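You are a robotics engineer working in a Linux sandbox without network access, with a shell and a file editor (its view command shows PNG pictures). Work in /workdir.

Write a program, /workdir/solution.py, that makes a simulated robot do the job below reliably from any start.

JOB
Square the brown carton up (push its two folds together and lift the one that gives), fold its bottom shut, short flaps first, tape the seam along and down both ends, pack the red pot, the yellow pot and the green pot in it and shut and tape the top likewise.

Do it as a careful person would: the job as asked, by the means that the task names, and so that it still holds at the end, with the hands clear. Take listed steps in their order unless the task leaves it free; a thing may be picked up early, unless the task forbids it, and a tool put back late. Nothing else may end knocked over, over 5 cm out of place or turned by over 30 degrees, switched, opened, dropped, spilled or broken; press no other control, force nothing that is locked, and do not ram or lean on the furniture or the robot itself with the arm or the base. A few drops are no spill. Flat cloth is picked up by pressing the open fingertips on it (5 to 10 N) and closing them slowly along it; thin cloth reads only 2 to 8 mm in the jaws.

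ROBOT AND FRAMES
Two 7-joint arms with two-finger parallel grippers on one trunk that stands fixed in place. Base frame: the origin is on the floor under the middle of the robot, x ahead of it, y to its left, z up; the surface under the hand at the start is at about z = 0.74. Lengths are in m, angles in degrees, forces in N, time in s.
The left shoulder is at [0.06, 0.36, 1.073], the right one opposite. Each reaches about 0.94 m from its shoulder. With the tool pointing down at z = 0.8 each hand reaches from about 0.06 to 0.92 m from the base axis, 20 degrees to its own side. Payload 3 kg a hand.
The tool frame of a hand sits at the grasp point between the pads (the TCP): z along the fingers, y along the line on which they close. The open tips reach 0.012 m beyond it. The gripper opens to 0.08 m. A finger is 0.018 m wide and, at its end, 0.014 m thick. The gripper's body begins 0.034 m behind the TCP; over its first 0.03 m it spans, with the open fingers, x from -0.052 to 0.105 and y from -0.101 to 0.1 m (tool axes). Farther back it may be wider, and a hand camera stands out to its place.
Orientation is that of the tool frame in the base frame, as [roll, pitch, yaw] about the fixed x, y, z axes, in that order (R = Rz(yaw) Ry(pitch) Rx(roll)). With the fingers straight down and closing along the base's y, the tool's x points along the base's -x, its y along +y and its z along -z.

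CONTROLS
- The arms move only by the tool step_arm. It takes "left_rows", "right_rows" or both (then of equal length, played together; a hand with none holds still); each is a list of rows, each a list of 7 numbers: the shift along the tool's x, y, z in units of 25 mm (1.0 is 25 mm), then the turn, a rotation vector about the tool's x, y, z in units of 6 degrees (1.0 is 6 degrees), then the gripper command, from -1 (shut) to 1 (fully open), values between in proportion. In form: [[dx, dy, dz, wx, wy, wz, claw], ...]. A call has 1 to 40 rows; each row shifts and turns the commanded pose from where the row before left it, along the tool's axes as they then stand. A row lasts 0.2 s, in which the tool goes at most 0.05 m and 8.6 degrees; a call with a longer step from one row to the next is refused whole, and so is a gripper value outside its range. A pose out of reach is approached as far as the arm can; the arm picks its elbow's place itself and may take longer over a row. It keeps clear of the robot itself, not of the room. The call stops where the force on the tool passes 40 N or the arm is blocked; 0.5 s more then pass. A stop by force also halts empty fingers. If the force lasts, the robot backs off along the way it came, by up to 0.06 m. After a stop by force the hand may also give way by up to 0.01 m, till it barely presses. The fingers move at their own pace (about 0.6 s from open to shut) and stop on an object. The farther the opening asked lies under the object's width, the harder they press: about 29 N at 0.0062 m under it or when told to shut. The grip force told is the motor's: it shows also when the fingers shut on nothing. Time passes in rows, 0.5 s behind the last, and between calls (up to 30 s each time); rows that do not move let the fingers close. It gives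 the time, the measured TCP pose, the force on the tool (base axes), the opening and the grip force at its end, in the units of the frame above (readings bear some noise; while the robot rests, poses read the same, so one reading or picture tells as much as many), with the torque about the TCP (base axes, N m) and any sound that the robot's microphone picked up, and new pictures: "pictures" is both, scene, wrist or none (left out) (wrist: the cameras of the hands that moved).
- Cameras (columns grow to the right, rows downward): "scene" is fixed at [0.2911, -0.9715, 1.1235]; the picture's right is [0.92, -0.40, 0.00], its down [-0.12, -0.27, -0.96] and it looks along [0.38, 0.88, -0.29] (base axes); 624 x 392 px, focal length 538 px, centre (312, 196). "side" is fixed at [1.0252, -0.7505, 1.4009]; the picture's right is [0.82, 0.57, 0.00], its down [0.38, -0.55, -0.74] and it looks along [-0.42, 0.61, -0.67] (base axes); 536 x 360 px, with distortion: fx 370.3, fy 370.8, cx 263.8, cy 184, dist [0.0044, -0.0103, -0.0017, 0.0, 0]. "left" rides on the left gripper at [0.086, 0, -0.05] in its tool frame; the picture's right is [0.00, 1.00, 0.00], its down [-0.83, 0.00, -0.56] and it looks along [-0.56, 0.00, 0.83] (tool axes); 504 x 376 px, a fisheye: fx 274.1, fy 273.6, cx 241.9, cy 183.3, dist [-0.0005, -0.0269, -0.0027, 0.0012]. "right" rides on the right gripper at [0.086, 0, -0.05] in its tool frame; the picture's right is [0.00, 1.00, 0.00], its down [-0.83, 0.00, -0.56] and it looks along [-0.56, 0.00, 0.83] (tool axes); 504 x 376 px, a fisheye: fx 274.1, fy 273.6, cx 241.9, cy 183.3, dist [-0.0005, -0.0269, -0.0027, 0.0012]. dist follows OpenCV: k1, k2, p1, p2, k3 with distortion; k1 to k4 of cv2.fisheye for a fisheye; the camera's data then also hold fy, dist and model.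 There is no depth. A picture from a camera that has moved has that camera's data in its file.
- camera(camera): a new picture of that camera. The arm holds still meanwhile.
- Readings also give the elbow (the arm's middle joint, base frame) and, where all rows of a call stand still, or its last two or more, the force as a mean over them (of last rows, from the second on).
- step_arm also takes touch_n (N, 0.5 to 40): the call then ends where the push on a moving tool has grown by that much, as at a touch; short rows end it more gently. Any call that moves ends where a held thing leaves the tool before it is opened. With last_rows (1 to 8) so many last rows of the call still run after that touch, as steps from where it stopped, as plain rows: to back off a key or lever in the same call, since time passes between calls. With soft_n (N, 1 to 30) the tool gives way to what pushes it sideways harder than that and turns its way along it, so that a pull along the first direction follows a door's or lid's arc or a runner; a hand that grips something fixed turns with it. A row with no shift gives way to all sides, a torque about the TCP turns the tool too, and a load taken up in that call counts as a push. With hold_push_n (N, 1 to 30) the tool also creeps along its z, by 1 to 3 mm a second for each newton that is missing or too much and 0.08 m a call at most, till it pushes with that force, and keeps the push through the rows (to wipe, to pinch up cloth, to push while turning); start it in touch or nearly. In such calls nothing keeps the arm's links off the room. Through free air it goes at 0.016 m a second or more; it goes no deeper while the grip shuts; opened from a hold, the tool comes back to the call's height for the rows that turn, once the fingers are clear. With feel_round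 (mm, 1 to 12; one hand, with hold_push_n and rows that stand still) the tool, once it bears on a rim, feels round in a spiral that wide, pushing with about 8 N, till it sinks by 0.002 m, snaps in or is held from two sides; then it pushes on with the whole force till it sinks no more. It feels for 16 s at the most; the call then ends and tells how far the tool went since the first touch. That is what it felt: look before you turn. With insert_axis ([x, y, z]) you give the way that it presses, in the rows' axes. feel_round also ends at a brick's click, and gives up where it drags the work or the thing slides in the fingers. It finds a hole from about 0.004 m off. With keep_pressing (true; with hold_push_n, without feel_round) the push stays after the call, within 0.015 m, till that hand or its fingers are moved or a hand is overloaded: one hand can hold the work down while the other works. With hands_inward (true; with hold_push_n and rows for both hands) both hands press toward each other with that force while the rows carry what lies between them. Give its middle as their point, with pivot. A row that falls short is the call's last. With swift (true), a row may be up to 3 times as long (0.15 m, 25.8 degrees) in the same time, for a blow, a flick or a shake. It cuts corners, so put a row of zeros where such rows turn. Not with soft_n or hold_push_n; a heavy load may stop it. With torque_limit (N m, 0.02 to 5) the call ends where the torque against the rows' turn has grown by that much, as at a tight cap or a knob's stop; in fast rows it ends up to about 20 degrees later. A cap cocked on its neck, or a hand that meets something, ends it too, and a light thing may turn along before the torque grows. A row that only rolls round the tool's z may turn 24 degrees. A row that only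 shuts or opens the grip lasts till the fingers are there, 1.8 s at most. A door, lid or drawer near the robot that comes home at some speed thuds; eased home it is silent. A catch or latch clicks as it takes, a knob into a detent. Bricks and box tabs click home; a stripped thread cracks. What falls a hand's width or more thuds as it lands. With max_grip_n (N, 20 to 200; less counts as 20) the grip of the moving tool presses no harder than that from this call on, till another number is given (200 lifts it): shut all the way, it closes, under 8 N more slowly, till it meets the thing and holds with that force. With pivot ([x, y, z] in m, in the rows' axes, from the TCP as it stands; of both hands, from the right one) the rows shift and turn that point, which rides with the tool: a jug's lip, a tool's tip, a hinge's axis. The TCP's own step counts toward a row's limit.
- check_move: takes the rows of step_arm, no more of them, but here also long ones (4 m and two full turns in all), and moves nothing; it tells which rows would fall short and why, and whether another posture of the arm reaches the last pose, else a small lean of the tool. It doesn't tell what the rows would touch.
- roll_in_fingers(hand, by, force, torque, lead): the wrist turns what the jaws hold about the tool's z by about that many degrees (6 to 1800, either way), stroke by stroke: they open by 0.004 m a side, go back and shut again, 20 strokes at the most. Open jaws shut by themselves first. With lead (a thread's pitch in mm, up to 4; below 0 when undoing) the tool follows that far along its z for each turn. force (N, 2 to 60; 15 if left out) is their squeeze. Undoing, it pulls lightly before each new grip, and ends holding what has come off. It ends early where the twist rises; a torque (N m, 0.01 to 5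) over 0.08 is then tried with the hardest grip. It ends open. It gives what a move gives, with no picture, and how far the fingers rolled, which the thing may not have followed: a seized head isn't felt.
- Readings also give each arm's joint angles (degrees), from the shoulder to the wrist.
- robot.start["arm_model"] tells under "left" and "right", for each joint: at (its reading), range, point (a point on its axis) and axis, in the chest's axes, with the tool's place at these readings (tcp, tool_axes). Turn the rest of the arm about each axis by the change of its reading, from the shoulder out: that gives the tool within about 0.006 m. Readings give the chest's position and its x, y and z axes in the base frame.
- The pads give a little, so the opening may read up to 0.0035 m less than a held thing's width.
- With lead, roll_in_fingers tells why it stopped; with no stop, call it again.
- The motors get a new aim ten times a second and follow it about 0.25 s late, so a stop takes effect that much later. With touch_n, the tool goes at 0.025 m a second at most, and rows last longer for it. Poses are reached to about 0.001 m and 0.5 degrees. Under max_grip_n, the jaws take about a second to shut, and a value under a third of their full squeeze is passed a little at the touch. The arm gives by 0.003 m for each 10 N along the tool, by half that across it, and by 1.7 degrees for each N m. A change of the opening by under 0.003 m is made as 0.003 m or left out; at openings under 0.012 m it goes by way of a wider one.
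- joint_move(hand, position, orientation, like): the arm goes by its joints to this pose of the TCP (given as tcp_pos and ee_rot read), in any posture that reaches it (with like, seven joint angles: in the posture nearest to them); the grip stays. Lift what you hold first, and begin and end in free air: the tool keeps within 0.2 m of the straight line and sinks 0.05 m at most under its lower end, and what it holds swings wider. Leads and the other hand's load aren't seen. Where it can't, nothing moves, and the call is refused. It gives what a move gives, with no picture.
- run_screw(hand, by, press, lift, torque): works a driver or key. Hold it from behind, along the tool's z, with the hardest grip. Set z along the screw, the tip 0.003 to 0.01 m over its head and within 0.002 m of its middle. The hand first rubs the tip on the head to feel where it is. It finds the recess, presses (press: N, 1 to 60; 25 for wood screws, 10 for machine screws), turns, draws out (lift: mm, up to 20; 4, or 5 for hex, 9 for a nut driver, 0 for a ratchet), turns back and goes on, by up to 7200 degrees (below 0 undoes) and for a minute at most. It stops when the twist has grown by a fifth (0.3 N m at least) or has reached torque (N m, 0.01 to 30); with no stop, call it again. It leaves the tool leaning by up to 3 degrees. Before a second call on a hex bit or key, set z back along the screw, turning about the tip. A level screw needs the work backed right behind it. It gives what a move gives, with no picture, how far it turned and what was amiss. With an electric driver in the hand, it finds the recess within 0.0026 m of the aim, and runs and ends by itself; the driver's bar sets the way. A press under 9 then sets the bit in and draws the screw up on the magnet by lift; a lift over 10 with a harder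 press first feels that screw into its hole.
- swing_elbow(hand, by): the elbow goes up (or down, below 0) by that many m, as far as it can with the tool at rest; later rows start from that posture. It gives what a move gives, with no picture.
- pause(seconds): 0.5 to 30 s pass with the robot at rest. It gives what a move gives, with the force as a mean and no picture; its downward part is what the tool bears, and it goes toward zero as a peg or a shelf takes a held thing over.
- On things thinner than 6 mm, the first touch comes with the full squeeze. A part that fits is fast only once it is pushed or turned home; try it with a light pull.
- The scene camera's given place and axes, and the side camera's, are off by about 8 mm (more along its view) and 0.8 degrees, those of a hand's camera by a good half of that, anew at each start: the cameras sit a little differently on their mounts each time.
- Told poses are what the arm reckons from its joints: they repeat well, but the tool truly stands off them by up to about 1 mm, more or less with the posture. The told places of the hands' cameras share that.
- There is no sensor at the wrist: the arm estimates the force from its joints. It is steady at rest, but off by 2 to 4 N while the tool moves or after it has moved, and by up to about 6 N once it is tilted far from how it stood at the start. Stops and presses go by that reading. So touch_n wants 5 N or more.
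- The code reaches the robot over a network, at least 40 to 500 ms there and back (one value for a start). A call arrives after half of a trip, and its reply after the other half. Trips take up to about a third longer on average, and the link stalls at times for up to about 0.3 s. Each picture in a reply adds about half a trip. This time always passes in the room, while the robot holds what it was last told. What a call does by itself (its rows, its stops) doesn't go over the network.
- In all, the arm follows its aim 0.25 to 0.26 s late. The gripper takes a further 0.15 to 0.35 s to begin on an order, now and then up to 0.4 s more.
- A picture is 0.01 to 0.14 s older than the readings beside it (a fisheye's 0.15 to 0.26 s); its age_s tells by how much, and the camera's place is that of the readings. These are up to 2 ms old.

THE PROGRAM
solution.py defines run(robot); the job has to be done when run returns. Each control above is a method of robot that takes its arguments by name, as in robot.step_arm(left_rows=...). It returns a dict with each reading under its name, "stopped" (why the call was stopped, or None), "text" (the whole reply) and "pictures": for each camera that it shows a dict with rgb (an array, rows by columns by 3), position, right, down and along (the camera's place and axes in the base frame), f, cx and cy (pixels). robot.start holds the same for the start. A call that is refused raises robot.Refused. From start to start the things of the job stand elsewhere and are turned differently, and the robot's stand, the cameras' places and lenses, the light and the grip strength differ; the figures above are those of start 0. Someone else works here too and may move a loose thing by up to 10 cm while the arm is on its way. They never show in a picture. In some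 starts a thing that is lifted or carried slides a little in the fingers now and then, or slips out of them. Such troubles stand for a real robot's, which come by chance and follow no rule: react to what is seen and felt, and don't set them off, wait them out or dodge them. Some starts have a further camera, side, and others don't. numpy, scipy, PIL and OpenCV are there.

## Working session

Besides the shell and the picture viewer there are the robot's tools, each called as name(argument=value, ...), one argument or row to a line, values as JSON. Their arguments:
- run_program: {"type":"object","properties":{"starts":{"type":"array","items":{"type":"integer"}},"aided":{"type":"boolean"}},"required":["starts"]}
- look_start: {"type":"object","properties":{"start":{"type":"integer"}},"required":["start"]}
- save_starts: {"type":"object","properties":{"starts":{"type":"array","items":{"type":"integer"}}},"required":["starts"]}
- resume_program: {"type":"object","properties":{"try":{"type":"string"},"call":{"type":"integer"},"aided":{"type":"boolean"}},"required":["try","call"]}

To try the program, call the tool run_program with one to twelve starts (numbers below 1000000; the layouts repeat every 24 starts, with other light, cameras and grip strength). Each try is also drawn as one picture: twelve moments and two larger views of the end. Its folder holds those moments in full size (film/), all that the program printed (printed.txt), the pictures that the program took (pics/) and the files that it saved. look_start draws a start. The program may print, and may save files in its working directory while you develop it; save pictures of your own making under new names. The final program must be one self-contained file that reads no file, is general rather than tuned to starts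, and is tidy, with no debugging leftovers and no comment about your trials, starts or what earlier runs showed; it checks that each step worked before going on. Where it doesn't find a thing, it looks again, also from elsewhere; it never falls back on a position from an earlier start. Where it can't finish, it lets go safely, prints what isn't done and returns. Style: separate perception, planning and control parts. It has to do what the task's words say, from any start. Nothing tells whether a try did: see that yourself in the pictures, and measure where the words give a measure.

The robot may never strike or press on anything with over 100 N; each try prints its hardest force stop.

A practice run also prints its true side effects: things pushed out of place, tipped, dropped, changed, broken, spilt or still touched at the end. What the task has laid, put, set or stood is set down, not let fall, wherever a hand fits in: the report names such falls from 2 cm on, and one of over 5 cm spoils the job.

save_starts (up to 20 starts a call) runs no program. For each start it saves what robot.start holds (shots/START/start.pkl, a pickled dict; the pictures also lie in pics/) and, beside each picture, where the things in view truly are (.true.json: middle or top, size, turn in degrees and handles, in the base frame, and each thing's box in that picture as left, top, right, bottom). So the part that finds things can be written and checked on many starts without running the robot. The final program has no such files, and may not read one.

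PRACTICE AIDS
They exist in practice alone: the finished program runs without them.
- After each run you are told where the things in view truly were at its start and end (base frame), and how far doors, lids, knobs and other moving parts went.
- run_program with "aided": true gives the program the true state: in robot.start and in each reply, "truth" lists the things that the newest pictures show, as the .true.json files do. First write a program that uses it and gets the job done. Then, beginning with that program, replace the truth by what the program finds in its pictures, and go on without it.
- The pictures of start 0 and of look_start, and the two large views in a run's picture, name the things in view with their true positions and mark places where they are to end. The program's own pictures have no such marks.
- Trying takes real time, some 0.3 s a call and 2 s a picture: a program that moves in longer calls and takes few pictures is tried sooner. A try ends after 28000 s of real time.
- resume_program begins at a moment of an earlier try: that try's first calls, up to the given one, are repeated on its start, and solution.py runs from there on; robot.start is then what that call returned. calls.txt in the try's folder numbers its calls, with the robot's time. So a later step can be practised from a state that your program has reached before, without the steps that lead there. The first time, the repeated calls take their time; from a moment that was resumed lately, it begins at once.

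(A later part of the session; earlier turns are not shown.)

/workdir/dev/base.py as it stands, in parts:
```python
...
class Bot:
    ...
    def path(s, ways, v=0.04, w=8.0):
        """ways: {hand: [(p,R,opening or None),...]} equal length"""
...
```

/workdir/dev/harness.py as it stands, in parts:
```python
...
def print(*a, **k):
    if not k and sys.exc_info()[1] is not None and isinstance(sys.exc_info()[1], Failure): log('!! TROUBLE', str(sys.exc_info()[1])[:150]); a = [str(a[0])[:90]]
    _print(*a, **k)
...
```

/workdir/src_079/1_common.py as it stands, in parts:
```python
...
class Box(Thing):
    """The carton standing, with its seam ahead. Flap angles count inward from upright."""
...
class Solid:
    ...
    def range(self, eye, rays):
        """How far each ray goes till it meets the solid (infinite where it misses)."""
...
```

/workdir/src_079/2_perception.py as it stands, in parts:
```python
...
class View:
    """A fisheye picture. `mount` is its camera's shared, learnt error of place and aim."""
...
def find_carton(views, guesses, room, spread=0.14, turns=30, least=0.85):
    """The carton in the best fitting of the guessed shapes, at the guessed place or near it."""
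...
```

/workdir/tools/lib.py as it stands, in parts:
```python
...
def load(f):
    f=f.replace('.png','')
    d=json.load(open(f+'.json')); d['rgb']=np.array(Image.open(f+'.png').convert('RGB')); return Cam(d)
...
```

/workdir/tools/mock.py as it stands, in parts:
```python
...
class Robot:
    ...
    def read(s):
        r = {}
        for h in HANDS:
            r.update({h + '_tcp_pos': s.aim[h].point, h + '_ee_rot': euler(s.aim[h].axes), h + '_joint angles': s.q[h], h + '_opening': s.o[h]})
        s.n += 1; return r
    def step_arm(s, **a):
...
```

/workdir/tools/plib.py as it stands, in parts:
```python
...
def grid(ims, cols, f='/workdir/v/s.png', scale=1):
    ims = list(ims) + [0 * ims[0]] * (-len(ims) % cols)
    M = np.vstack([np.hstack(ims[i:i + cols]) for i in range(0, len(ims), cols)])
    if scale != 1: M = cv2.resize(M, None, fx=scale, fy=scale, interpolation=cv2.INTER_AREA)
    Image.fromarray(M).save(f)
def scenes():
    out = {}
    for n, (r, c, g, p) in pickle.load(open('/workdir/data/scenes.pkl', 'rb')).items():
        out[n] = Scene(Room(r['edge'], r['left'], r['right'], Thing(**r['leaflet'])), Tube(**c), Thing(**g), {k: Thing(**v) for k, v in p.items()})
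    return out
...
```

run_program(
  starts=[49,51,60,65],
)

```text
start 49: the program ran to its end; ended at 887 s after 507 calls; force stops 0; side effects: none; picture: runs/085_start49/film.png
truly, at the start (base frame, m): brown carton middle [0.736, -0.131, 0.742], turned -88.0 degrees; red pot middle [0.787, 0.044, 0.76], turned 31.0 degrees; brown carton inside top [0.692, -0.132, 0.818], turned -88.0 degrees; yellow pot middle [0.673, 0.036, 0.76], turned -179.0 degrees; green pot middle [0.786, 0.161, 0.76], turned 45.0 degrees; brown carton back bottom flap middle [0.654, -0.284, 0.751], turned to 0.0 degrees (shut 90.0, open 0.0); brown carton right bottom flap middle [0.659, -0.319, 0.744], turned to -0.0 degrees (shut 90.0, open 0.0); brown carton back wall middle [0.742, -0.28, 0.751], turned to 178.0 degrees (shut 90.0, open 0.0); brown carton right wall middle [0.744, -0.316, 0.744], turned to 2.0 degrees (shut 90.0, open 0.0); brown carton front bottom flap middle [0.647, -0.134, 0.742], turned to 0.0 degrees (shut 90.0, open 0.0); brown carton left bottom flap middle [0.65, -0.099, 0.748], turned to 0.0 degrees (shut 90.0, open 0.0); brown carton back top flap middle [0.831, -0.277, 0.751], turned to 0.0 degrees (shut 90.0, open 0.0); brown carton left wall middle [0.735, -0.095, 0.748], turned to 2.0 degrees (shut 90.0, open 0.0); brown carton front top flap middle [0.825, -0.127, 0.742], turned to 0.0 degrees (shut 90.0, open 0.0); brown carton left top flap middle [0.82, -0.092, 0.748], turned to 0.0 degrees (shut 90.0, open 0.0); red tape gun middle [0.785, -0.493, 0.769], turned -10.0 degrees
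truly, at the end (base frame, m): brown carton middle [0.668, 0.024, 0.792], turned -16.0 degrees; red pot middle [0.645, -0.002, 0.765], turned 46.0 degrees; green pot middle [0.663, -0.055, 0.765], turned 47.0 degrees; brown carton left top flap middle [0.577, -0.029, 0.839], turned to 90.0 degrees (shut 90.0, open 0.0); brown carton front top flap middle [0.657, -0.013, 0.843], turned to 90.3 degrees (shut 90.0, open 0.0); brown carton back top flap middle [0.638, -0.088, 0.843], turned to 90.1 degrees (shut 90.0, open 0.0); brown carton right top flap middle [0.718, -0.071, 0.839], turned to 90.0 degrees (shut 90.0, open 0.0); brown carton back wall middle [0.627, -0.124, 0.792], turned to 90.9 degrees (shut 90.0, open 0.0); brown carton left wall middle [0.54, -0.019, 0.792], turned to 89.1 degrees (shut 90.0, open 0.0); brown carton left bottom flap middle [0.577, -0.029, 0.745], turned to 89.7 degrees (shut 90.0, open 0.0); brown carton right wall middle [0.755, -0.082, 0.792], turned to 89.1 degrees (shut 90.0, open 0.0); brown carton front bottom flap middle [0.657, -0.013, 0.742], turned to 90.0 degrees (shut 90.0, open 0.0); brown carton back bottom flap middle [0.638, -0.088, 0.742], turned to 90.0 degrees (shut 90.0, open 0.0)
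truly, parts that move: brown carton back bottom flap turns from 90 (shut) to 0 (open) degrees: 0 at the start, -5.2 to 90.3 on the way, 90 at the end; brown carton right bottom flap turns from 90 (shut) to 0 (open) degrees: -0 at the start, -0 to 164 on the way, 89.7 at the end; brown carton back wall turns from 90 (shut) to 0 (open) degrees: 178 at the start, 45 to 178 on the way, 90.9 at the end; brown carton right wall turns from 90 (shut) to 0 (open) degrees: 2 at the start, 2 to 135 on the way, 89.1 at the end; brown carton front bottom flap turns from 90 (shut) to 0 (open) degrees: 0 at the start, -5.5 to 90.3 on the way, 90 at the end; brown carton left bottom flap turns from 90 (shut) to 0 (open) degrees: 0 at the start, 0 to 160.7 on the way, 89.7 at the end; brown carton back top flap turns from 90 (shut) to 0 (open) degrees: 0 at the start, -102.4 to 90.3 on the way, 90.1 at the end; brown carton left wall turns from 90 (shut) to 0 (open) degrees: 2 at the start, 2 to 135 on the way, 89.1 at the end
The tape gun has slid in the fingers.
The pots are packed, and the carton is taped at its bottom and its top.

start 51: the program ran to its end; ended at 845 s after 463 calls; force stops 0; side effects: none; picture: runs/085_start51/film.png
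truly, at the start (base frame, m): brown carton middle [0.595, -0.156, 0.742], turned -111.0 degrees; red pot middle [0.57, 0.049, 0.76], turned -54.0 degrees; brown carton inside top [0.553, -0.14, 0.818], turned -111.0 degrees; yellow pot middle [0.621, 0.172, 0.76], turned -141.0 degrees; green pot middle [0.475, 0.218, 0.76], turned -13.0 degrees; brown carton left wall middle [0.608, -0.123, 0.748], turned to 2.0 degrees (shut 90.0, open 0.0); brown carton front bottom flap middle [0.512, -0.124, 0.742], turned to 0.0 degrees (shut 90.0, open 0.0); brown carton left bottom flap middle [0.529, -0.092, 0.748], turned to 0.0 degrees (shut 90.0, open 0.0); brown carton back wall middle [0.54, -0.296, 0.751], turned to 178.0 degrees (shut 90.0, open 0.0); brown carton back bottom flap middle [0.458, -0.263, 0.751], turned to 0.0 degrees (shut 90.0, open 0.0); brown carton front top flap middle [0.678, -0.188, 0.742], turned to 0.0 degrees (shut 90.0, open 0.0); brown carton left top flap middle [0.687, -0.154, 0.748], turned to 0.0 degrees (shut 90.0, open 0.0); brown carton right wall middle [0.527, -0.328, 0.744], turned to 2.0 degrees (shut 90.0, open 0.0); brown carton right bottom flap middle [0.448, -0.297, 0.744], turned to -0.0 degrees (shut 90.0, open 0.0); brown carton back top flap middle [0.623, -0.328, 0.751], turned to 0.0 degrees (shut 90.0, open 0.0); brown carton right top flap middle [0.607, -0.359, 0.744], turned to -0.0 degrees (shut 90.0, open 0.0)
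truly, at the end (base frame, m): brown carton middle [0.588, 0.032, 0.792], turned -16.0 degrees; red pot middle [0.565, 0.008, 0.765], turned 91.0 degrees; brown carton inside top [0.567, -0.042, 0.748], turned -16.0 degrees; green pot middle [0.583, -0.045, 0.765], turned -11.0 degrees; brown carton left top flap middle [0.497, -0.022, 0.839], turned to 90.0 degrees (shut 90.0, open 0.0); brown carton front top flap middle [0.578, -0.005, 0.843], turned to 90.3 degrees (shut 90.0, open 0.0); brown carton back top flap middle [0.558, -0.08, 0.843], turned to 90.2 degrees (shut 90.0, open 0.0); brown carton left wall middle [0.46, -0.012, 0.792], turned to 89.5 degrees (shut 90.0, open 0.0); brown carton back wall middle [0.547, -0.116, 0.792], turned to 90.5 degrees (shut 90.0, open 0.0); brown carton right top flap middle [0.639, -0.063, 0.839], turned to 90.0 degrees (shut 90.0, open 0.0); brown carton left bottom flap middle [0.497, -0.022, 0.745], turned to 89.7 degrees (shut 90.0, open 0.0); brown carton right wall middle [0.676, -0.073, 0.792], turned to 89.5 degrees (shut 90.0, open 0.0); brown carton front bottom flap middle [0.578, -0.005, 0.742], turned to 90.0 degrees (shut 90.0, open 0.0); brown carton back bottom flap middle [0.558, -0.08, 0.742], turned to 90.0 degrees (shut 90.0, open 0.0)
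truly, parts that move: brown carton left wall turns from 90 (shut) to 0 (open) degrees: 2 at the start, 2 to 135 on the way, 89.5 at the end; brown carton front bottom flap turns from 90 (shut) to 0 (open) degrees: 0 at the start, -3.3 to 90.3 on the way, 90 at the end; brown carton left bottom flap turns from 90 (shut) to 0 (open) degrees: 0 at the start, 0 to 161.8 on the way, 89.7 at the end; brown carton back wall turns from 90 (shut) to 0 (open) degrees: 178 at the start, 45 to 178 on the way, 90.5 at the end; brown carton back bottom flap turns from 90 (shut) to 0 (open) degrees: 0 at the start, -3.9 to 90.3 on the way, 90 at the end; brown carton front top flap turns from 90 (shut) to 0 (open) degrees: 0 at the start, -102.8 to 90.4 on the way, 90.3 at the end; brown carton left top flap turns from 90 (shut) to 0 (open) degrees: 0 at the start, 0 to 161.4 on the way, 90 at the end; brown carton right wall turns from 90 (shut) to 0 (open) degrees: 2 at the start, 2 to 135 on the way, 89.5 at the end
The pots are packed, and the carton is taped at its bottom and its top.

start 60: the program ran to its end; ended at 786 s after 516 calls; force stops 0; side effects: mail gun on the floor; picture: runs/085_start60/film.png
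truly, at the start (base frame, m): brown carton middle [0.726, -0.133, 0.742], turned -71.0 degrees; red pot middle [0.69, 0.224, 0.76], turned 21.0 degrees; brown carton inside top [0.684, -0.147, 0.818], turned -71.0 degrees; yellow pot middle [0.772, 0.14, 0.76], turned -11.0 degrees; green pot middle [0.724, 0.061, 0.76], turned 5.0 degrees; brown carton front bottom flap middle [0.643, -0.162, 0.742], turned to 0.0 degrees (shut 90.0, open 0.0); brown carton left bottom flap middle [0.635, -0.127, 0.748], turned to 0.0 degrees (shut 90.0, open 0.0); brown carton back bottom flap middle [0.692, -0.303, 0.751], turned to 0.0 degrees (shut 90.0, open 0.0); brown carton left wall middle [0.715, -0.099, 0.748], turned to 2.0 degrees (shut 90.0, open 0.0); brown carton right bottom flap middle [0.707, -0.335, 0.744], turned to -0.0 degrees (shut 90.0, open 0.0); brown carton back wall middle [0.776, -0.274, 0.751], turned to 178.0 degrees (shut 90.0, open 0.0); brown carton right wall middle [0.787, -0.308, 0.744], turned to 2.0 degrees (shut 90.0, open 0.0); brown carton left top flap middle [0.795, -0.072, 0.748], turned to 0.0 degrees (shut 90.0, open 0.0); brown carton front top flap middle [0.81, -0.104, 0.742], turned to 0.0 degrees (shut 90.0, open 0.0); brown carton back top flap middle [0.859, -0.245, 0.751], turned to 0.0 degrees (shut 90.0, open 0.0); brown carton right top flap middle [0.867, -0.28, 0.744], turned to -0.0 degrees (shut 90.0, open 0.0)
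truly, at the end (base frame, m): brown carton middle [0.664, 0.025, 0.792], turned -17.0 degrees; red pot middle [0.64, 0.002, 0.765], turned 50.0 degrees; yellow pot middle [0.612, -0.086, 0.765], turned -41.0 degrees; green pot middle [0.657, -0.052, 0.765], turned 4.0 degrees; brown carton back top flap middle [0.628, -0.095, 0.869], turned to 47.6 degrees (shut 90.0, open 0.0); brown carton front top flap middle [0.655, -0.002, 0.868], turned to 48.3 degrees (shut 90.0, open 0.0); brown carton left top flap middle [0.571, -0.026, 0.841], turned to 87.2 degrees (shut 90.0, open 0.0); brown carton right top flap middle [0.712, -0.071, 0.841], turned to 87.2 degrees (shut 90.0, open 0.0); brown carton back wall middle [0.619, -0.122, 0.792], turned to 90.6 degrees (shut 90.0, open 0.0); brown carton left wall middle [0.535, -0.015, 0.792], turned to 89.4 degrees (shut 90.0, open 0.0); brown carton right wall middle [0.748, -0.082, 0.792], turned to 89.4 degrees (shut 90.0, open 0.0); brown carton left bottom flap middle [0.571, -0.026, 0.745], turned to 89.7 degrees (shut 90.0, open 0.0); brown carton front bottom flap middle [0.652, -0.011, 0.742], turned to 90.0 degrees (shut 90.0, open 0.0); brown carton back bottom flap middle [0.631, -0.085, 0.742], turned to 90.0 degrees (shut 90.0, open 0.0)
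truly, parts that move: brown carton front bottom flap turns from 90 (shut) to 0 (open) degrees: 0 at the start, -4.2 to 90.3 on the way, 90 at the end; brown carton left bottom flap turns from 90 (shut) to 0 (open) degrees: 0 at the start, 0 to 160 on the way, 89.7 at the end; brown carton back bottom flap turns from 90 (shut) to 0 (open) degrees: 0 at the start, -4.1 to 90.3 on the way, 90 at the end; brown carton left wall turns from 90 (shut) to 0 (open) degrees: 2 at the start, 2 to 135 on the way, 89.4 at the end; brown carton right bottom flap turns from 90 (shut) to 0 (open) degrees: -0 at the start, -0 to 162.7 on the way, 89.7 at the end; brown carton back wall turns from 90 (shut) to 0 (open) degrees: 178 at the start, 45 to 178 on the way, 90.6 at the end; brown carton right wall turns from 90 (shut) to 0 (open) degrees: 2 at the start, 2 to 135 on the way, 89.4 at the end; brown carton left top flap turns from 90 (shut) to 0 (open) degrees: 0 at the start, 0 to 163.1 on the way, 87.2 at the end
A move was cut short: stopped in row 5 (right hand): the held thing left the tool; the commanded pose is now the measured one.
A move was cut short: stopped in row 9 (right hand): the held thing left the tool; the commanded pose is now the measured one.
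The tape gun is not to be seen.
The tape gun is not to be seen.
The tape gun is not to be seen.
The tape gun is not to be seen.
Not done: tape the top.

start 65: the program ran to its end; ended at 422 s after 246 calls; force stops 0; side effects: none; picture: runs/085_start65/film.png
truly, at the start (base frame, m): brown carton middle [0.671, -0.167, 0.742], turned -92.0 degrees; red pot middle [0.55, 0.119, 0.76], turned -1.0 degrees; brown carton inside top [0.626, -0.165, 0.818], turned -92.0 degrees; yellow pot middle [0.502, -0.014, 0.76], turned 105.0 degrees; green pot middle [0.699, 0.071, 0.76], turned -85.0 degrees; brown carton back bottom flap middle [0.576, -0.313, 0.751], turned to 0.0 degrees (shut 90.0, open 0.0); brown carton right bottom flap middle [0.578, -0.348, 0.744], turned to -0.0 degrees (shut 90.0, open 0.0); brown carton back wall middle [0.665, -0.317, 0.751], turned to 178.0 degrees (shut 90.0, open 0.0); brown carton right wall middle [0.663, -0.352, 0.744], turned to 2.0 degrees (shut 90.0, open 0.0); brown carton back top flap middle [0.753, -0.32, 0.751], turned to 0.0 degrees (shut 90.0, open 0.0); brown carton right top flap middle [0.748, -0.355, 0.744], turned to -0.0 degrees (shut 90.0, open 0.0); red tape gun middle [0.668, -0.556, 0.769], turned -3.0 degrees; brown carton front bottom flap middle [0.582, -0.163, 0.742], turned to 0.0 degrees (shut 90.0, open 0.0); brown carton left bottom flap middle [0.588, -0.128, 0.748], turned to 0.0 degrees (shut 90.0, open 0.0); brown carton left wall middle [0.672, -0.132, 0.748], turned to 2.0 degrees (shut 90.0, open 0.0); brown carton front top flap middle [0.76, -0.171, 0.742], turned to 0.0 degrees (shut 90.0, open 0.0)
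truly, at the end (base frame, m): brown carton middle [0.636, -0.125, 0.742], turned -90.0 degrees; red pot middle [0.565, 0.195, 0.76], turned -1.0 degrees; brown carton inside top [0.591, -0.125, 0.818], turned -90.0 degrees; yellow pot middle [0.475, 0.225, 0.76], turned 105.0 degrees; green pot middle [0.715, 0.15, 0.76], turned -85.0 degrees; brown carton back bottom flap middle [0.547, -0.164, 0.89], turned to 0.0 degrees (shut 90.0, open 0.0); brown carton back wall middle [0.636, -0.164, 0.89], turned to 105.2 degrees (shut 90.0, open 0.0); brown carton right bottom flap middle [0.55, -0.256, 0.815], turned to -0.0 degrees (shut 90.0, open 0.0); brown carton left bottom flap middle [0.551, -0.032, 0.817], turned to 0.0 degrees (shut 90.0, open 0.0); brown carton right wall middle [0.635, -0.256, 0.816], turned to 74.8 degrees (shut 90.0, open 0.0); brown carton back top flap middle [0.724, -0.164, 0.89], turned to 0.0 degrees (shut 90.0, open 0.0); brown carton left wall middle [0.636, -0.033, 0.817], turned to 74.8 degrees (shut 90.0, open 0.0); brown carton front bottom flap middle [0.547, -0.125, 0.742], turned to 0.1 degrees (shut 90.0, open 0.0); brown carton right top flap middle [0.72, -0.256, 0.815], turned to -0.0 degrees (shut 90.0, open 0.0); brown carton left top flap middle [0.721, -0.033, 0.817], turned to 0.0 degrees (shut 90.0, open 0.0); brown carton front top flap middle [0.724, -0.125, 0.742], turned to 0.1 degrees (shut 90.0, open 0.0)
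truly, parts that move: brown carton back bottom flap turns from 90 (shut) to 0 (open) degrees: 0 at the start, 0 to 0 on the way, 0 at the end; brown carton right bottom flap turns from 90 (shut) to 0 (open) degrees: -0 at the start, -0 to -0 on the way, -0 at the end; brown carton back wall turns from 90 (shut) to 0 (open) degrees: 178 at the start, 45 to 178 on the way, 105.2 at the end; brown carton right wall turns from 90 (shut) to 0 (open) degrees: 2 at the start, 2 to 135 on the way, 74.8 at the end; brown carton back top flap turns from 90 (shut) to 0 (open) degrees: 0 at the start, 0 to 0 on the way, 0 at the end; brown carton right top flap turns from 90 (shut) to 0 (open) degrees: -0 at the start, -0 to -0 on the way, -0 at the end; brown carton front bottom flap turns from 90 (shut) to 0 (open) degrees: 0 at the start, 0 to 0.1 on the way, 0.1 at the end; brown carton left bottom flap turns from 90 (shut) to 0 (open) degrees: 0 at the start, 0 to 0 on the way, 0 at the end
The red pot has moved.
The carton has moved.
The carton has moved.
The carton has moved.
The carton has moved.
The carton has moved.
Not done: stand it on end, fold the short bottom flaps, fold the long bottom flaps, tape the bottom, turn it over, open its top, pack the red pot, pack the yellow pot, pack the green pot, fold the short top flaps, fold the long top flaps, tape the top.
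```

View /workdir/runs/085_start60/film.png

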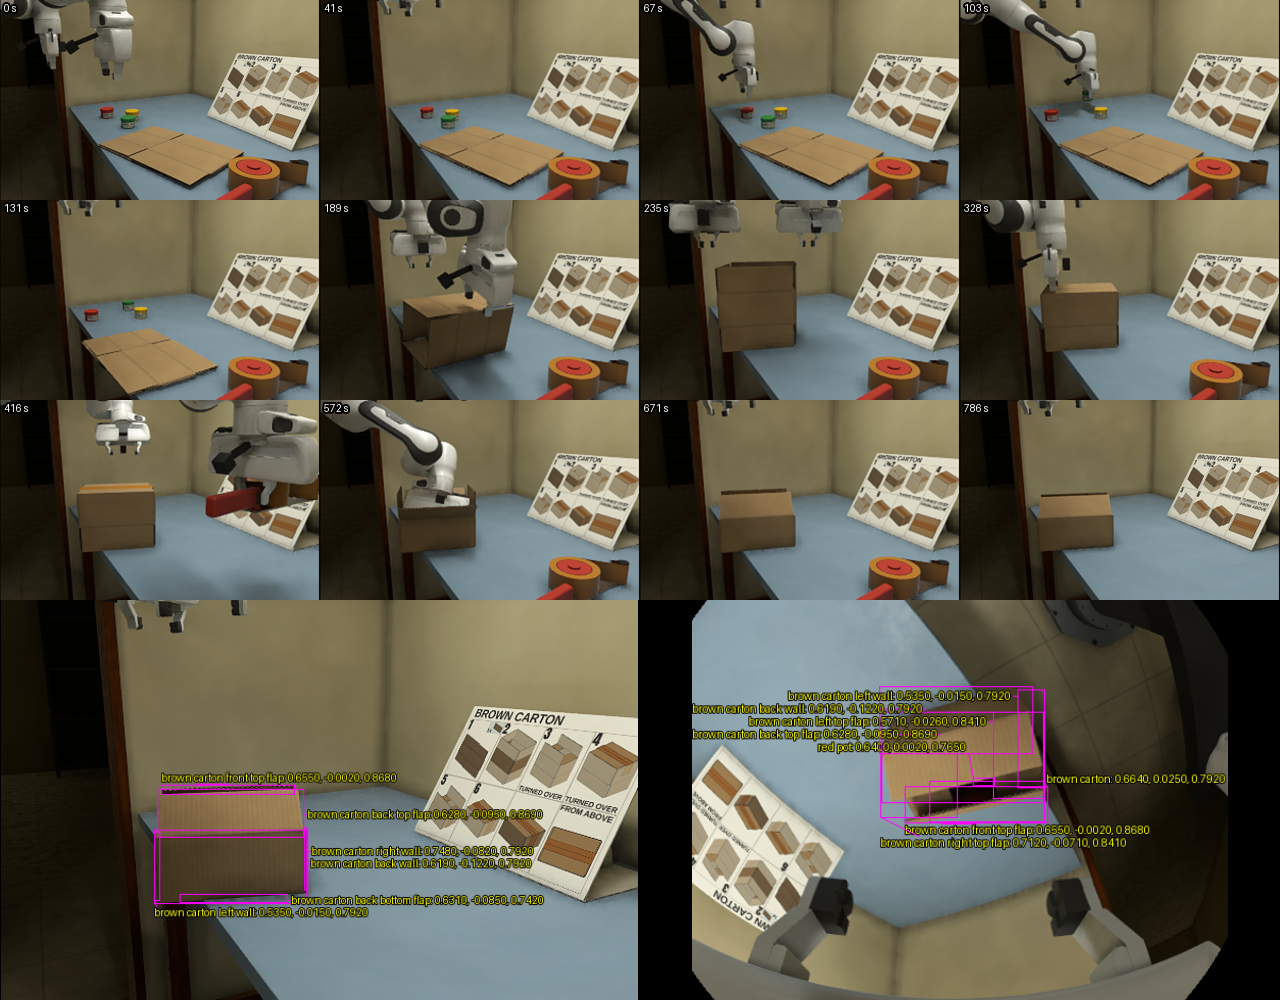

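```bash
cd /workdir; ls runs/085_start60 runs/085_start60/pics | tail -20; tail -110 runs/085_start60/calls.txt | cut -c1-170 | head -70; cat tools/plib.py
```

```text
541_left.json
541_left.png
542_right.json
542_right.png
548_right.json
548_right.png
551_left.json
551_left.png
552_right.json
552_right.png
553_left.json
553_left.png
554_right.json
554_right.png
558_left.json
558_left.png
559_right.json
559_right.png
565_right.json
565_right.png
406 645.9 s camera
407 646.0 s camera
408 648.5 s joint_move
409 649.8 s joint_move
410 651.3 s step_arm
411 651.4 s camera
412 651.5 s camera
413 655.6 s step_arm
414 655.6 s camera
415 655.7 s camera
416 663.7 s step_arm
417 666.3 s step_arm
418 669.0 s joint_move
419 670.8 s joint_move
420 672.1 s step_arm
421 672.2 s camera
422 672.3 s camera
423 672.5 s camera
424 672.7 s camera
425 672.9 s camera
426 673.0 s camera
427 675.1 s joint_move
428 676.4 s step_arm
429 676.5 s camera
430 676.6 s camera
431 679.9 s step_arm
432 680.0 s camera
433 680.1 s camera
434 683.7 s step_arm
435 686.0 s joint_move
436 687.2 s step_arm
437 687.3 s camera
438 693.0 s step_arm
439 693.0 s camera
440 695.2 s step_arm
441 695.3 s camera
442 698.1 s step_arm
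443 700.5 s step_arm
444 703.7 s step_arm
445 705.7 s joint_move
446 707.7 s joint_move
447 709.5 s step_arm
448 709.5 s camera
449 709.6 s camera
450 709.9 s camera
451 710.0 s camera
452 712.2 s joint_move
453 713.8 s joint_move
454 714.7 s step_arm
455 714.8 s camera
456 714.9 s camera
457 717.2 s joint_move
458 718.9 s joint_move
459 719.9 s step_arm
460 722.4 s joint_move
461 723.4 s step_arm
462 723.4 s camera
463 726.4 s joint_move
464 728.1 s step_arm
465 728.7 s camera
466 728.8 s camera
467 729.1 s camera
468 729.2 s camera
469 731.4 s joint_move
470 733.2 s joint_move
471 734.1 s step_arm
472 734.2 s camera
473 734.3 s camera
474 736.8 s joint_move
475 738.5 s joint_move
import pickle, os, glob, json, sys, time
for f in sorted(glob.glob('/workdir/src/[1-5]_*.py')): exec(compile(open(f).read(), f, 'exec'))
from PIL import Image
np.set_printoptions(precision=4, suppress=True, linewidth=200)
def survey(n):
    d = pickle.load(open(f'/workdir/data/survey{n}.pkl', 'rb'))
    mounts = {h: np.zeros(6) for h in HANDS}
    return [View(p, mounts[h]) for h, p in d['views']], mounts, d
SURVEYS = [n for n in range(24) if os.path.exists(f'/workdir/data/survey{n}.pkl')]
def truths(T):
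    o = {}
    if 'brown carton' in T: c = T['brown carton']; o['carton'] = Tube(*c['centre'][:2], c['yaw'])
    for k in POTS:
        if k + ' pot' in T: o[k] = Thing(*T[k + ' pot']['centre'][:2])
    if 'red tape gun' in T: g = T['red tape gun']; o['gun'] = Thing(*g['handles'][0][:2], g['yaw'])
    if 'leaflet' in T:
        l = T['leaflet']; yaw = wrap(l['yaw'] + 90, 180); o['leaflet'] = Thing(*(vec(*l['centre']) - 0.0965 * heading(yaw))[:2], yaw)
    return o
def draw(view, solids, k=2, reach=3):
    im = np.clip(view.image * (150, 165, 170), 0, 255).astype(np.uint8); im = cv2.resize(im, None, fx=k, fy=k, interpolation=cv2.INTER_CUBIC)
    if solids:
        w, px, nr = outline_samples(view, solids)
        if len(px):
            sh, ok = find_edges(view, px, nr, reach)
            for p, o, s in zip(px, ok, sh): cv2.circle(im, tuple(((p + .5) * k * 4 - 2).round().astype(int)), 4, (0, 0, 255) if o and abs(s) < 1 else (255, 0, 255) if o else (0, 0, 0), -1, cv2.LINE_AA, 2)
    return im
def classes(view):
    im = np.zeros(view.image.shape, np.uint8)
    for k, c in dict(table=(60, 90, 160), card=(150, 110, 60), red=(255, 0, 0), yellow=(255, 255, 0), green=(0, 255, 0), orange=(255, 140, 0), white=(255, 255, 255)).items(): im[view.masks[k]] = c
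    return im
def grid(ims, cols, f='/workdir/v/s.png', scale=1):
    ims = list(ims) + [0 * ims[0]] * (-len(ims) % cols)
    M = np.vstack([np.hstack(ims[i:i + cols]) for i in range(0, len(ims), cols)])
    if scale != 1: M = cv2.resize(M, None, fx=scale, fy=scale, interpolation=cv2.INTER_AREA)
    Image.fromarray(M).save(f)
def scenes():
    out = {}
    for n, (r, c, g, p) in pickle.load(open('/workdir/data/scenes.pkl', 'rb')).items():
        out[n] = Scene(Room(r['edge'], r['left'], r['right'], Thing(**r['leaflet'])), Tube(**c), Thing(**g), {k: Thing(**v) for k, v in p.items()})
    return out
def why(P, ways, tr, sc, touched=(), load=(), now=None):
    paths = subdivide({h: w[0] for h, w in ways.items()}, ways, 0.04, 12); o = []
    names = {**{k: v for k, v in loose_solids(sc).items()}, 'fixed': fixed_solids(sc.room)}
    for h, t in tr.items():
        A = P.arms[h]; B = A.balls(t); m = np.minimum(t - A.low, A.high - t)
        r = [A.solve(q[None], p, 0) for q, p in zip(t, paths[h])]; miss = np.array([x[1][0] for x in r]); mob = np.array([x[2][0] for x in r])
        if m.min() < 11: o.append('%s j%d m%.0f@%d' % (h[0], m.min(0).argmin() + 1, m.min(), m.min(1).argmin()))
        if miss.max() > 7e-4: o.append('%s miss%.3f@%d' % (h[0], miss.max(), miss.argmax()))
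        if mob.min() < 0.035: o.append('%s mob%.3f@%d' % (h[0], mob.min(), mob.argmin()))
        for k, v in names.items():
            if not (k in touched and k != 'carton'):
                g = Obstacles(v).gap(B[:, :, None, :])
                if g.min() < 0.018: o.append('%s link%d-%s %.3f@%d' % (h[0], g.min(0).argmin(), k, g.min(), g.min(1).argmin()))
            if k not in touched and k != 'table':
                g = np.array([Obstacles(v).gap(hand_balls(*p, load)[:, None]) for p in paths[h]])
                if g.min() < 0.005: o.append('%s hand%d-%s %.3f@%d' % (h[0], g.min(0).argmin(), k, g.min(), g.min(1).argmin()))
    Bs = [P.arms[h].all_balls(tr[h] if h in tr else now[h][None], load if h in tr else ()) for h in HANDS]
    n = len(Arm.RADII); g = min(gap_between(Bs[0][:, :n], Bs[1]).min(), gap_between(Bs[0], Bs[1][:, :n]).min())
    if g < 0.018: o.append('arms %.3f' % g)
    return '[' + ', '.join(o) + ' /%d]' % len(next(iter(paths.values())))
import importlib
def unflat(o):
    if isinstance(o, tuple) and len(o) == 3 and isinstance(o[0], str) and o[0] == '@': return globals()[o[1]](**{k: unflat(v) for k, v in o[2].items()})
    if isinstance(o, dict): return {k: unflat(v) for k, v in o.items()}
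    return o
def rv(run, n):
    """view n of a run -> view, job state, truth, pose"""
    d = glob.glob('/workdir/runs/%03d_*' % run)[0] if isinstance(run, int) else '/workdir/runs/%03d_start%d' % run
    hand, pic, mount, st, T, pose = pickle.load(open(d + '/view%03d.pkl' % n, 'rb'))
    k = sorted(int(g[-7:-4]) for g in glob.glob(d + '/view*.pkl')).index(n)
    files = sorted((f for f in glob.glob(d + '/pics/*.png') if not os.path.basename(f).startswith('000_')), key=lambda f: int(os.path.basename(f).split('_')[0]))
    pic['rgb'] = np.array(Image.open(files[k - len(glob.glob(d + '/view*.pkl'))]).convert('RGB'))
    return View(pic, mount), unflat(st), T, Pose(**pose)
```

```bash
cd /workdir && cp solution.py /tmp/final_085.py && cat > solution.py <<'E'
def run(robot):
    import json
    def show(r):
        for t in r.get('truth') or []:
            if 'gun' in t['name']: print(round(r['clock'],2), t['centre'], t.get('yaw'), t.get('tilt'), t.get('handles'))
    r = robot.start; print(r['right_tcp_pos'], r['right_opening'])
    show(robot.camera(camera='scene'))
    for k in range(4):
        r = robot.step_arm(right_rows=[[0,0,-1,0,0,0,-1]]*(8 if k==0 else 0)+[[0,0,0,0,0,0,-1]], pictures='scene')
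        print(r['stopped'], r['right_tcp_pos'], r['right_opening'], r.get('heard')); show(r)
E
python3 - <<'E'
import json,glob
for f in sorted(glob.glob('/workdir/runs/085_start60/pics/*.json'))[-1:]:
    print(f, list(json.load(open(f)).keys()))
E
grep -n "" runs/085_start60/printed.txt; sed -n 195,260p runs/085_start60/calls.txt | awk '{printf "%s:%s:%s ", $1,$2,substr($4,1,1)}'
```

```text
/workdir/runs/085_start60/pics/565_right.json ['position', 'right', 'down', 'along', 'f', 'cx', 'cy', 'fy', 'dist', 'model', 'age_s']
1:A move was cut short: stopped in row 5 (right hand): the held thing left the tool; the commanded pose is now the measured one.
2:A move was cut short: stopped in row 9 (right hand): the held thing left the tool; the commanded pose is now the measured one.
3:The tape gun is not to be seen.
4:The tape gun is not to be seen.
5:The tape gun is not to be seen.
6:The tape gun is not to be seen.
7:Not done: tape the top.
195:286.8:c 196:286.9:c 197:290.6:s 198:292.9:j 199:294.1:s 200:294.2:c 201:299.9:s 202:299.9:c 203:302.2:s 204:302.2:c 205:304.2:s 206:306.5:s 207:308.6:s 208:310.7:j 209:312.9:j 210:314.5:s 211:314.6:c 212:314.7:c 213:314.9:c 214:315.1:c 215:315.3:c 216:315.4:c 217:315.7:c 218:315.8:c 219:316.0:c 220:316.1:c 221:316.4:c 222:316.5:c 223:316.7:c 224:316.9:c 225:319.0:j 226:320.3:s 227:320.4:c 228:320.5:c 229:323.8:s 230:323.9:c 231:324.0:c 232:327.6:s 233:329.9:j 234:331.3:s 235:331.3:c 236:332.5:j 237:333.4:s 238:333.5:c 239:339.2:s 240:339.3:c 241:341.7:s 242:341.8:c 243:344.2:s 244:344.3:c 245:347.0:j 246:349.1:j 247:350.1:s 248:350.2:c 249:353.2:s 250:354.6:s 251:356.4:s 252:358.1:s 253:366.2:s 254:368.3:s 255:371.1:s 256:373.2:s 257:376.4:s 258:379.6:j 259:381.0:s 260:382.4:s 
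```

resume_program(
  try="085_start60",
  call=441,
  aided=true,
)

```text
start 60: the program crashed; ended at 697 s after 1 calls; force stops 0; side effects: mail carton back top is still touched; mail carton front top is still touched; mail gun is still touched; picture: runs/086_start60/film.png
truly, at the start (base frame, m): brown carton middle [0.726, -0.133, 0.742], turned -71.0 degrees; red pot middle [0.69, 0.224, 0.76], turned 21.0 degrees; brown carton inside top [0.684, -0.147, 0.818], turned -71.0 degrees; yellow pot middle [0.772, 0.14, 0.76], turned -11.0 degrees; green pot middle [0.724, 0.061, 0.76], turned 5.0 degrees; brown carton front bottom flap middle [0.643, -0.162, 0.742], turned to 0.0 degrees (shut 90.0, open 0.0); brown carton left bottom flap middle [0.635, -0.127, 0.748], turned to 0.0 degrees (shut 90.0, open 0.0); brown carton back bottom flap middle [0.692, -0.303, 0.751], turned to 0.0 degrees (shut 90.0, open 0.0); brown carton left wall middle [0.715, -0.099, 0.748], turned to 2.0 degrees (shut 90.0, open 0.0); brown carton right bottom flap middle [0.707, -0.335, 0.744], turned to -0.0 degrees (shut 90.0, open 0.0); brown carton back wall middle [0.776, -0.274, 0.751], turned to 178.0 degrees (shut 90.0, open 0.0); brown carton right wall middle [0.787, -0.308, 0.744], turned to 2.0 degrees (shut 90.0, open 0.0); brown carton left top flap middle [0.795, -0.072, 0.748], turned to 0.0 degrees (shut 90.0, open 0.0); brown carton front top flap middle [0.81, -0.104, 0.742], turned to 0.0 degrees (shut 90.0, open 0.0); brown carton back top flap middle [0.859, -0.245, 0.751], turned to 0.0 degrees (shut 90.0, open 0.0); brown carton right top flap middle [0.867, -0.28, 0.744], turned to -0.0 degrees (shut 90.0, open 0.0)
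truly, at the end (base frame, m): brown carton middle [0.653, 0.013, 0.792], turned -11.0 degrees; red pot middle [0.63, -0.013, 0.765], turned 56.0 degrees; brown carton inside top [0.638, -0.062, 0.748], turned -11.0 degrees; yellow pot middle [0.612, -0.106, 0.766], turned -34.0 degrees; green pot middle [0.654, -0.065, 0.765], turned 13.0 degrees; brown carton left top flap middle [0.566, -0.048, 0.839], turned to 90.0 degrees (shut 90.0, open 0.0); red tape gun middle [0.786, -0.494, 0.769], turned 12.0 degrees; brown carton left wall middle [0.529, -0.041, 0.792], turned to 89.6 degrees (shut 90.0, open 0.0); brown carton front top flap middle [0.645, -0.024, 0.843], turned to 90.3 degrees (shut 90.0, open 0.0); brown carton back top flap middle [0.632, -0.1, 0.843], turned to 90.3 degrees (shut 90.0, open 0.0); brown carton left bottom flap middle [0.566, -0.048, 0.745], turned to 89.7 degrees (shut 90.0, open 0.0); brown carton back wall middle [0.624, -0.138, 0.792], turned to 90.4 degrees (shut 90.0, open 0.0); brown carton front bottom flap middle [0.645, -0.024, 0.742], turned to 90.0 degrees (shut 90.0, open 0.0); brown carton back bottom flap middle [0.632, -0.1, 0.742], turned to 90.0 degrees (shut 90.0, open 0.0); brown carton right wall middle [0.748, -0.083, 0.792], turned to 89.6 degrees (shut 90.0, open 0.0)
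truly, parts that move: brown carton front bottom flap turns from 90 (shut) to 0 (open) degrees: 0 at the start, -4.2 to 90.3 on the way, 90 at the end; brown carton left bottom flap turns from 90 (shut) to 0 (open) degrees: 0 at the start, 0 to 160 on the way, 89.7 at the end; brown carton back bottom flap turns from 90 (shut) to 0 (open) degrees: 0 at the start, -4.1 to 90.3 on the way, 90 at the end; brown carton left wall turns from 90 (shut) to 0 (open) degrees: 2 at the start, 2 to 135 on the way, 89.6 at the end; brown carton right bottom flap turns from 90 (shut) to 0 (open) degrees: -0 at the start, -0 to 162.7 on the way, 89.7 at the end; brown carton back wall turns from 90 (shut) to 0 (open) degrees: 178 at the start, 45 to 178 on the way, 90.4 at the end; brown carton right wall turns from 90 (shut) to 0 (open) degrees: 2 at the start, 2 to 135 on the way, 89.6 at the end; brown carton left top flap turns from 90 (shut) to 0 (open) degrees: 0 at the start, 0 to 163 on the way, 90 at the end
[0.76, -0.5181, 0.769] 0.022
Traceback (most recent call last):
  File "solution.py", line 7, in run
    show(robot.camera(camera='scene'))
    ~~~~^^^^^^^^^^^^^^^^^^^^^^^^^^^^^^
  File "solution.py", line 5, in show
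    if 'gun' in t['name']: print(round(r['clock'],2), t['centre'], t.get('yaw'), t.get('tilt'), t.get('handles'))
                                       ~^^^^^^^^^
KeyError: 'clock'
```

```bash
cd /workdir && cat >> tools/plib.py <<'E'
def pv(run, n, mount=None):
    """picture of call n of any whole run -> View"""
    d = '/workdir/runs/%03d_start%d' % run
    cams = [int(l.split()[0]) for l in open(d + '/calls.txt') if l.split()[-1] == 'camera']
    files = sorted((f for f in glob.glob(d + '/pics/*.png') if not os.path.basename(f).startswith('000_')), key=lambda f: int(os.path.basename(f).split('_')[0]))
    assert len(files) == len(cams), (len(files), len(cams))
    f = files[cams.index(n)]; pic = json.load(open(f[:-3] + 'json')); pic['rgb'] = np.array(Image.open(f).convert('RGB'))
    v = View(pic, np.zeros(6) if mount is None else mount); v.rgb = pic['rgb']; v.hand = os.path.basename(f).split('_')[1][:-4]
    return v
E
python3 - <<'E'
__name__='x'
exec(open('/workdir/tools/plib.py').read())
room=scenes()[12].room
print(room)
for a,b in ((421,422),(425,426),(448,449),(450,451)):
    vs=[pv((85,60),n) for n in (a,b)]
    print(a, find_carton(vs,[Box(.64,-.05,-15,90,True,(45,45),(88,88))],room))
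grid([pv((85,60),n).rgb for n in (421,422,432,433,439,441)],3)
E
cat > solution.py <<'E'
def run(robot):
    def show(r):
        for t in r.get('truth') or []:
            if 'gun' in t['name']: print(t['centre'], t.get('yaw'), t.get('tilt'), t.get('handles'))
    for k in range(4):
        r = robot.step_arm(right_rows=[[0,0,-1,0,0,0,-1]]*(8 if k==0 else 0)+[[0,0,0,0,0,0,-1]], pictures='scene')
        print(r['clock'], r['stopped'], r['right_tcp_pos'], r['right_opening'], r.get('heard')); show(r)
E
```

```text
Room(edge=np.float64(0.5700000000000004), left=np.float64(0.47999999999996423), right=np.float64(-0.8450000000000075), leaflet=Thing(x=np.float64(1.0826361691289264), y=np.float64(-0.17054491872060604), yaw=np.float64(-0.18644857019563468)))
421 Box(x=np.float64(0.638242063537976), y=np.float64(-0.05464166225753144), yaw=np.float64(-14.33222048316305), skew=np.float64(90.0016379397573), closed_below=True, long_flaps=(np.float64(35.58949255509527), np.float64(36.15106344640922)), short_flaps=(np.float64(88.0), np.float64(88.0)))
425 Box(x=np.float64(0.6382233589457725), y=np.float64(-0.054693292733202774), yaw=np.float64(-14.26310723283624), skew=np.float64(90.00069274497014), closed_below=True, long_flaps=(np.float64(35.657737415263824), np.float64(36.14256523650951)), short_flaps=(np.float64(88.0), np.float64(88.0)))
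448 Box(x=np.float64(0.6383048008431876), y=np.float64(-0.04774793339244292), yaw=np.float64(-17.079641926747637), skew=np.float64(90.01034061028557), closed_below=True, long_flaps=(np.float64(47.434298128358364), np.float64(48.93691894604775)), short_flaps=(np.float64(88.0), np.float64(88.0)))
450 Box(x=np.float64(0.6382906013910916), y=np.float64(-0.047742141437400104), yaw=np.float64(-17.109888113417973), skew=np.float64(90.01129287241723), closed_below=True, long_flaps=(np.float64(47.51870990215556), np.float64(48.92356166373979)), short_flaps=(np.float64(88.0), np.float64(88.0)))
```

View /workdir/v/s.png

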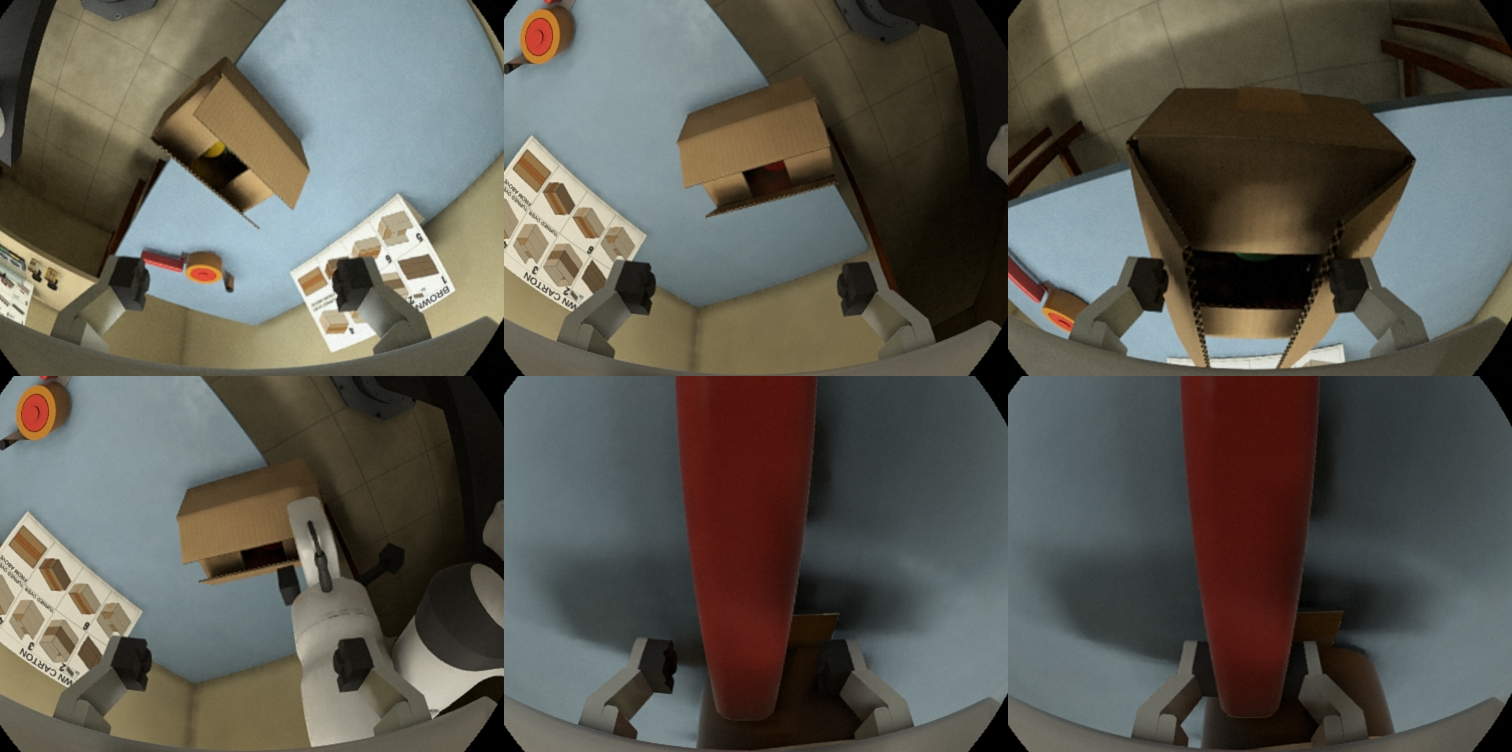

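resume_program(
  try="085_start60",
  call=441,
  aided=true,
)

```text
start 60: the program ran to its end; ended at 702 s after 4 calls; force stops 0; side effects: mail carton back top is still touched; mail carton front top is still touched; picture: runs/087_start60/film.png
truly, at the start (base frame, m): brown carton middle [0.726, -0.133, 0.742], turned -71.0 degrees; red pot middle [0.69, 0.224, 0.76], turned 21.0 degrees; brown carton inside top [0.684, -0.147, 0.818], turned -71.0 degrees; yellow pot middle [0.772, 0.14, 0.76], turned -11.0 degrees; green pot middle [0.724, 0.061, 0.76], turned 5.0 degrees; brown carton front bottom flap middle [0.643, -0.162, 0.742], turned to 0.0 degrees (shut 90.0, open 0.0); brown carton left bottom flap middle [0.635, -0.127, 0.748], turned to 0.0 degrees (shut 90.0, open 0.0); brown carton back bottom flap middle [0.692, -0.303, 0.751], turned to 0.0 degrees (shut 90.0, open 0.0); brown carton left wall middle [0.715, -0.099, 0.748], turned to 2.0 degrees (shut 90.0, open 0.0); brown carton right bottom flap middle [0.707, -0.335, 0.744], turned to -0.0 degrees (shut 90.0, open 0.0); brown carton back wall middle [0.776, -0.274, 0.751], turned to 178.0 degrees (shut 90.0, open 0.0); brown carton right wall middle [0.787, -0.308, 0.744], turned to 2.0 degrees (shut 90.0, open 0.0); brown carton left top flap middle [0.795, -0.072, 0.748], turned to 0.0 degrees (shut 90.0, open 0.0); brown carton front top flap middle [0.81, -0.104, 0.742], turned to 0.0 degrees (shut 90.0, open 0.0); brown carton back top flap middle [0.859, -0.245, 0.751], turned to 0.0 degrees (shut 90.0, open 0.0); brown carton right top flap middle [0.867, -0.28, 0.744], turned to -0.0 degrees (shut 90.0, open 0.0)
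truly, at the end (base frame, m): brown carton middle [0.653, 0.013, 0.792], turned -11.0 degrees; brown carton inside top [0.638, -0.062, 0.748], turned -11.0 degrees; brown carton left top flap middle [0.566, -0.048, 0.839], turned to 89.4 degrees (shut 90.0, open 0.0); brown carton left wall middle [0.529, -0.041, 0.792], turned to 89.6 degrees (shut 90.0, open 0.0); brown carton front top flap middle [0.646, -0.024, 0.848], turned to 82.6 degrees (shut 90.0, open 0.0); brown carton back top flap middle [0.632, -0.1, 0.846], turned to 85.9 degrees (shut 90.0, open 0.0); brown carton back wall middle [0.625, -0.138, 0.792], turned to 90.4 degrees (shut 90.0, open 0.0); brown carton back bottom flap middle [0.632, -0.1, 0.742], turned to 90.0 degrees (shut 90.0, open 0.0); brown carton right top flap middle [0.711, -0.076, 0.839], turned to 89.5 degrees (shut 90.0, open 0.0); brown carton right wall middle [0.748, -0.083, 0.792], turned to 89.6 degrees (shut 90.0, open 0.0); red tape gun middle [0.635, -0.619, 0.769], turned -30.0 degrees
truly, parts that move: brown carton front bottom flap turns from 90 (shut) to 0 (open) degrees: 0 at the start, 0 to 0 on the way, 0 at the end; brown carton left bottom flap turns from 90 (shut) to 0 (open) degrees: 0 at the start, 0 to 0 on the way, 0 at the end; brown carton back bottom flap turns from 90 (shut) to 0 (open) degrees: 0 at the start, 0 to 90 on the way, 90 at the end; brown carton left wall turns from 90 (shut) to 0 (open) degrees: 2 at the start, 2 to 89.6 on the way, 89.6 at the end; brown carton right bottom flap turns from 90 (shut) to 0 (open) degrees: -0 at the start, -0 to -0 on the way, -0 at the end; brown carton back wall turns from 90 (shut) to 0 (open) degrees: 178 at the start, 90.4 to 178 on the way, 90.4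 at the end; brown carton right wall turns from 90 (shut) to 0 (open) degrees: 2 at the start, 2 to 89.6 on the way, 89.6 at the end; brown carton left top flap turns from 90 (shut) to 0 (open) degrees: 0 at the start, 0 to 90 on the way, 89.4 at the end
699.5 stopped in row 9 (right hand): the held thing left the tool; the commanded pose is now the measured one [0.7594, -0.5182, 0.9688] 0.0 None
[0.637, -0.611, 0.772] -32.0 2 [[0.548, -0.576, 0.774]]
700.3 None [0.7593, -0.5182, 0.9687] 0.0 None
[0.635, -0.619, 0.769] -30.0 0 [[0.546, -0.587, 0.769]]
701.1 None [0.7593, -0.5182, 0.9687] 0.0 None
[0.635, -0.619, 0.769] -30.0 0 [[0.546, -0.587, 0.769]]
701.9 None [0.7593, -0.5182, 0.9687] 0.0 None
[0.635, -0.619, 0.769] -30.0 0 [[0.546, -0.587, 0.769]]
```

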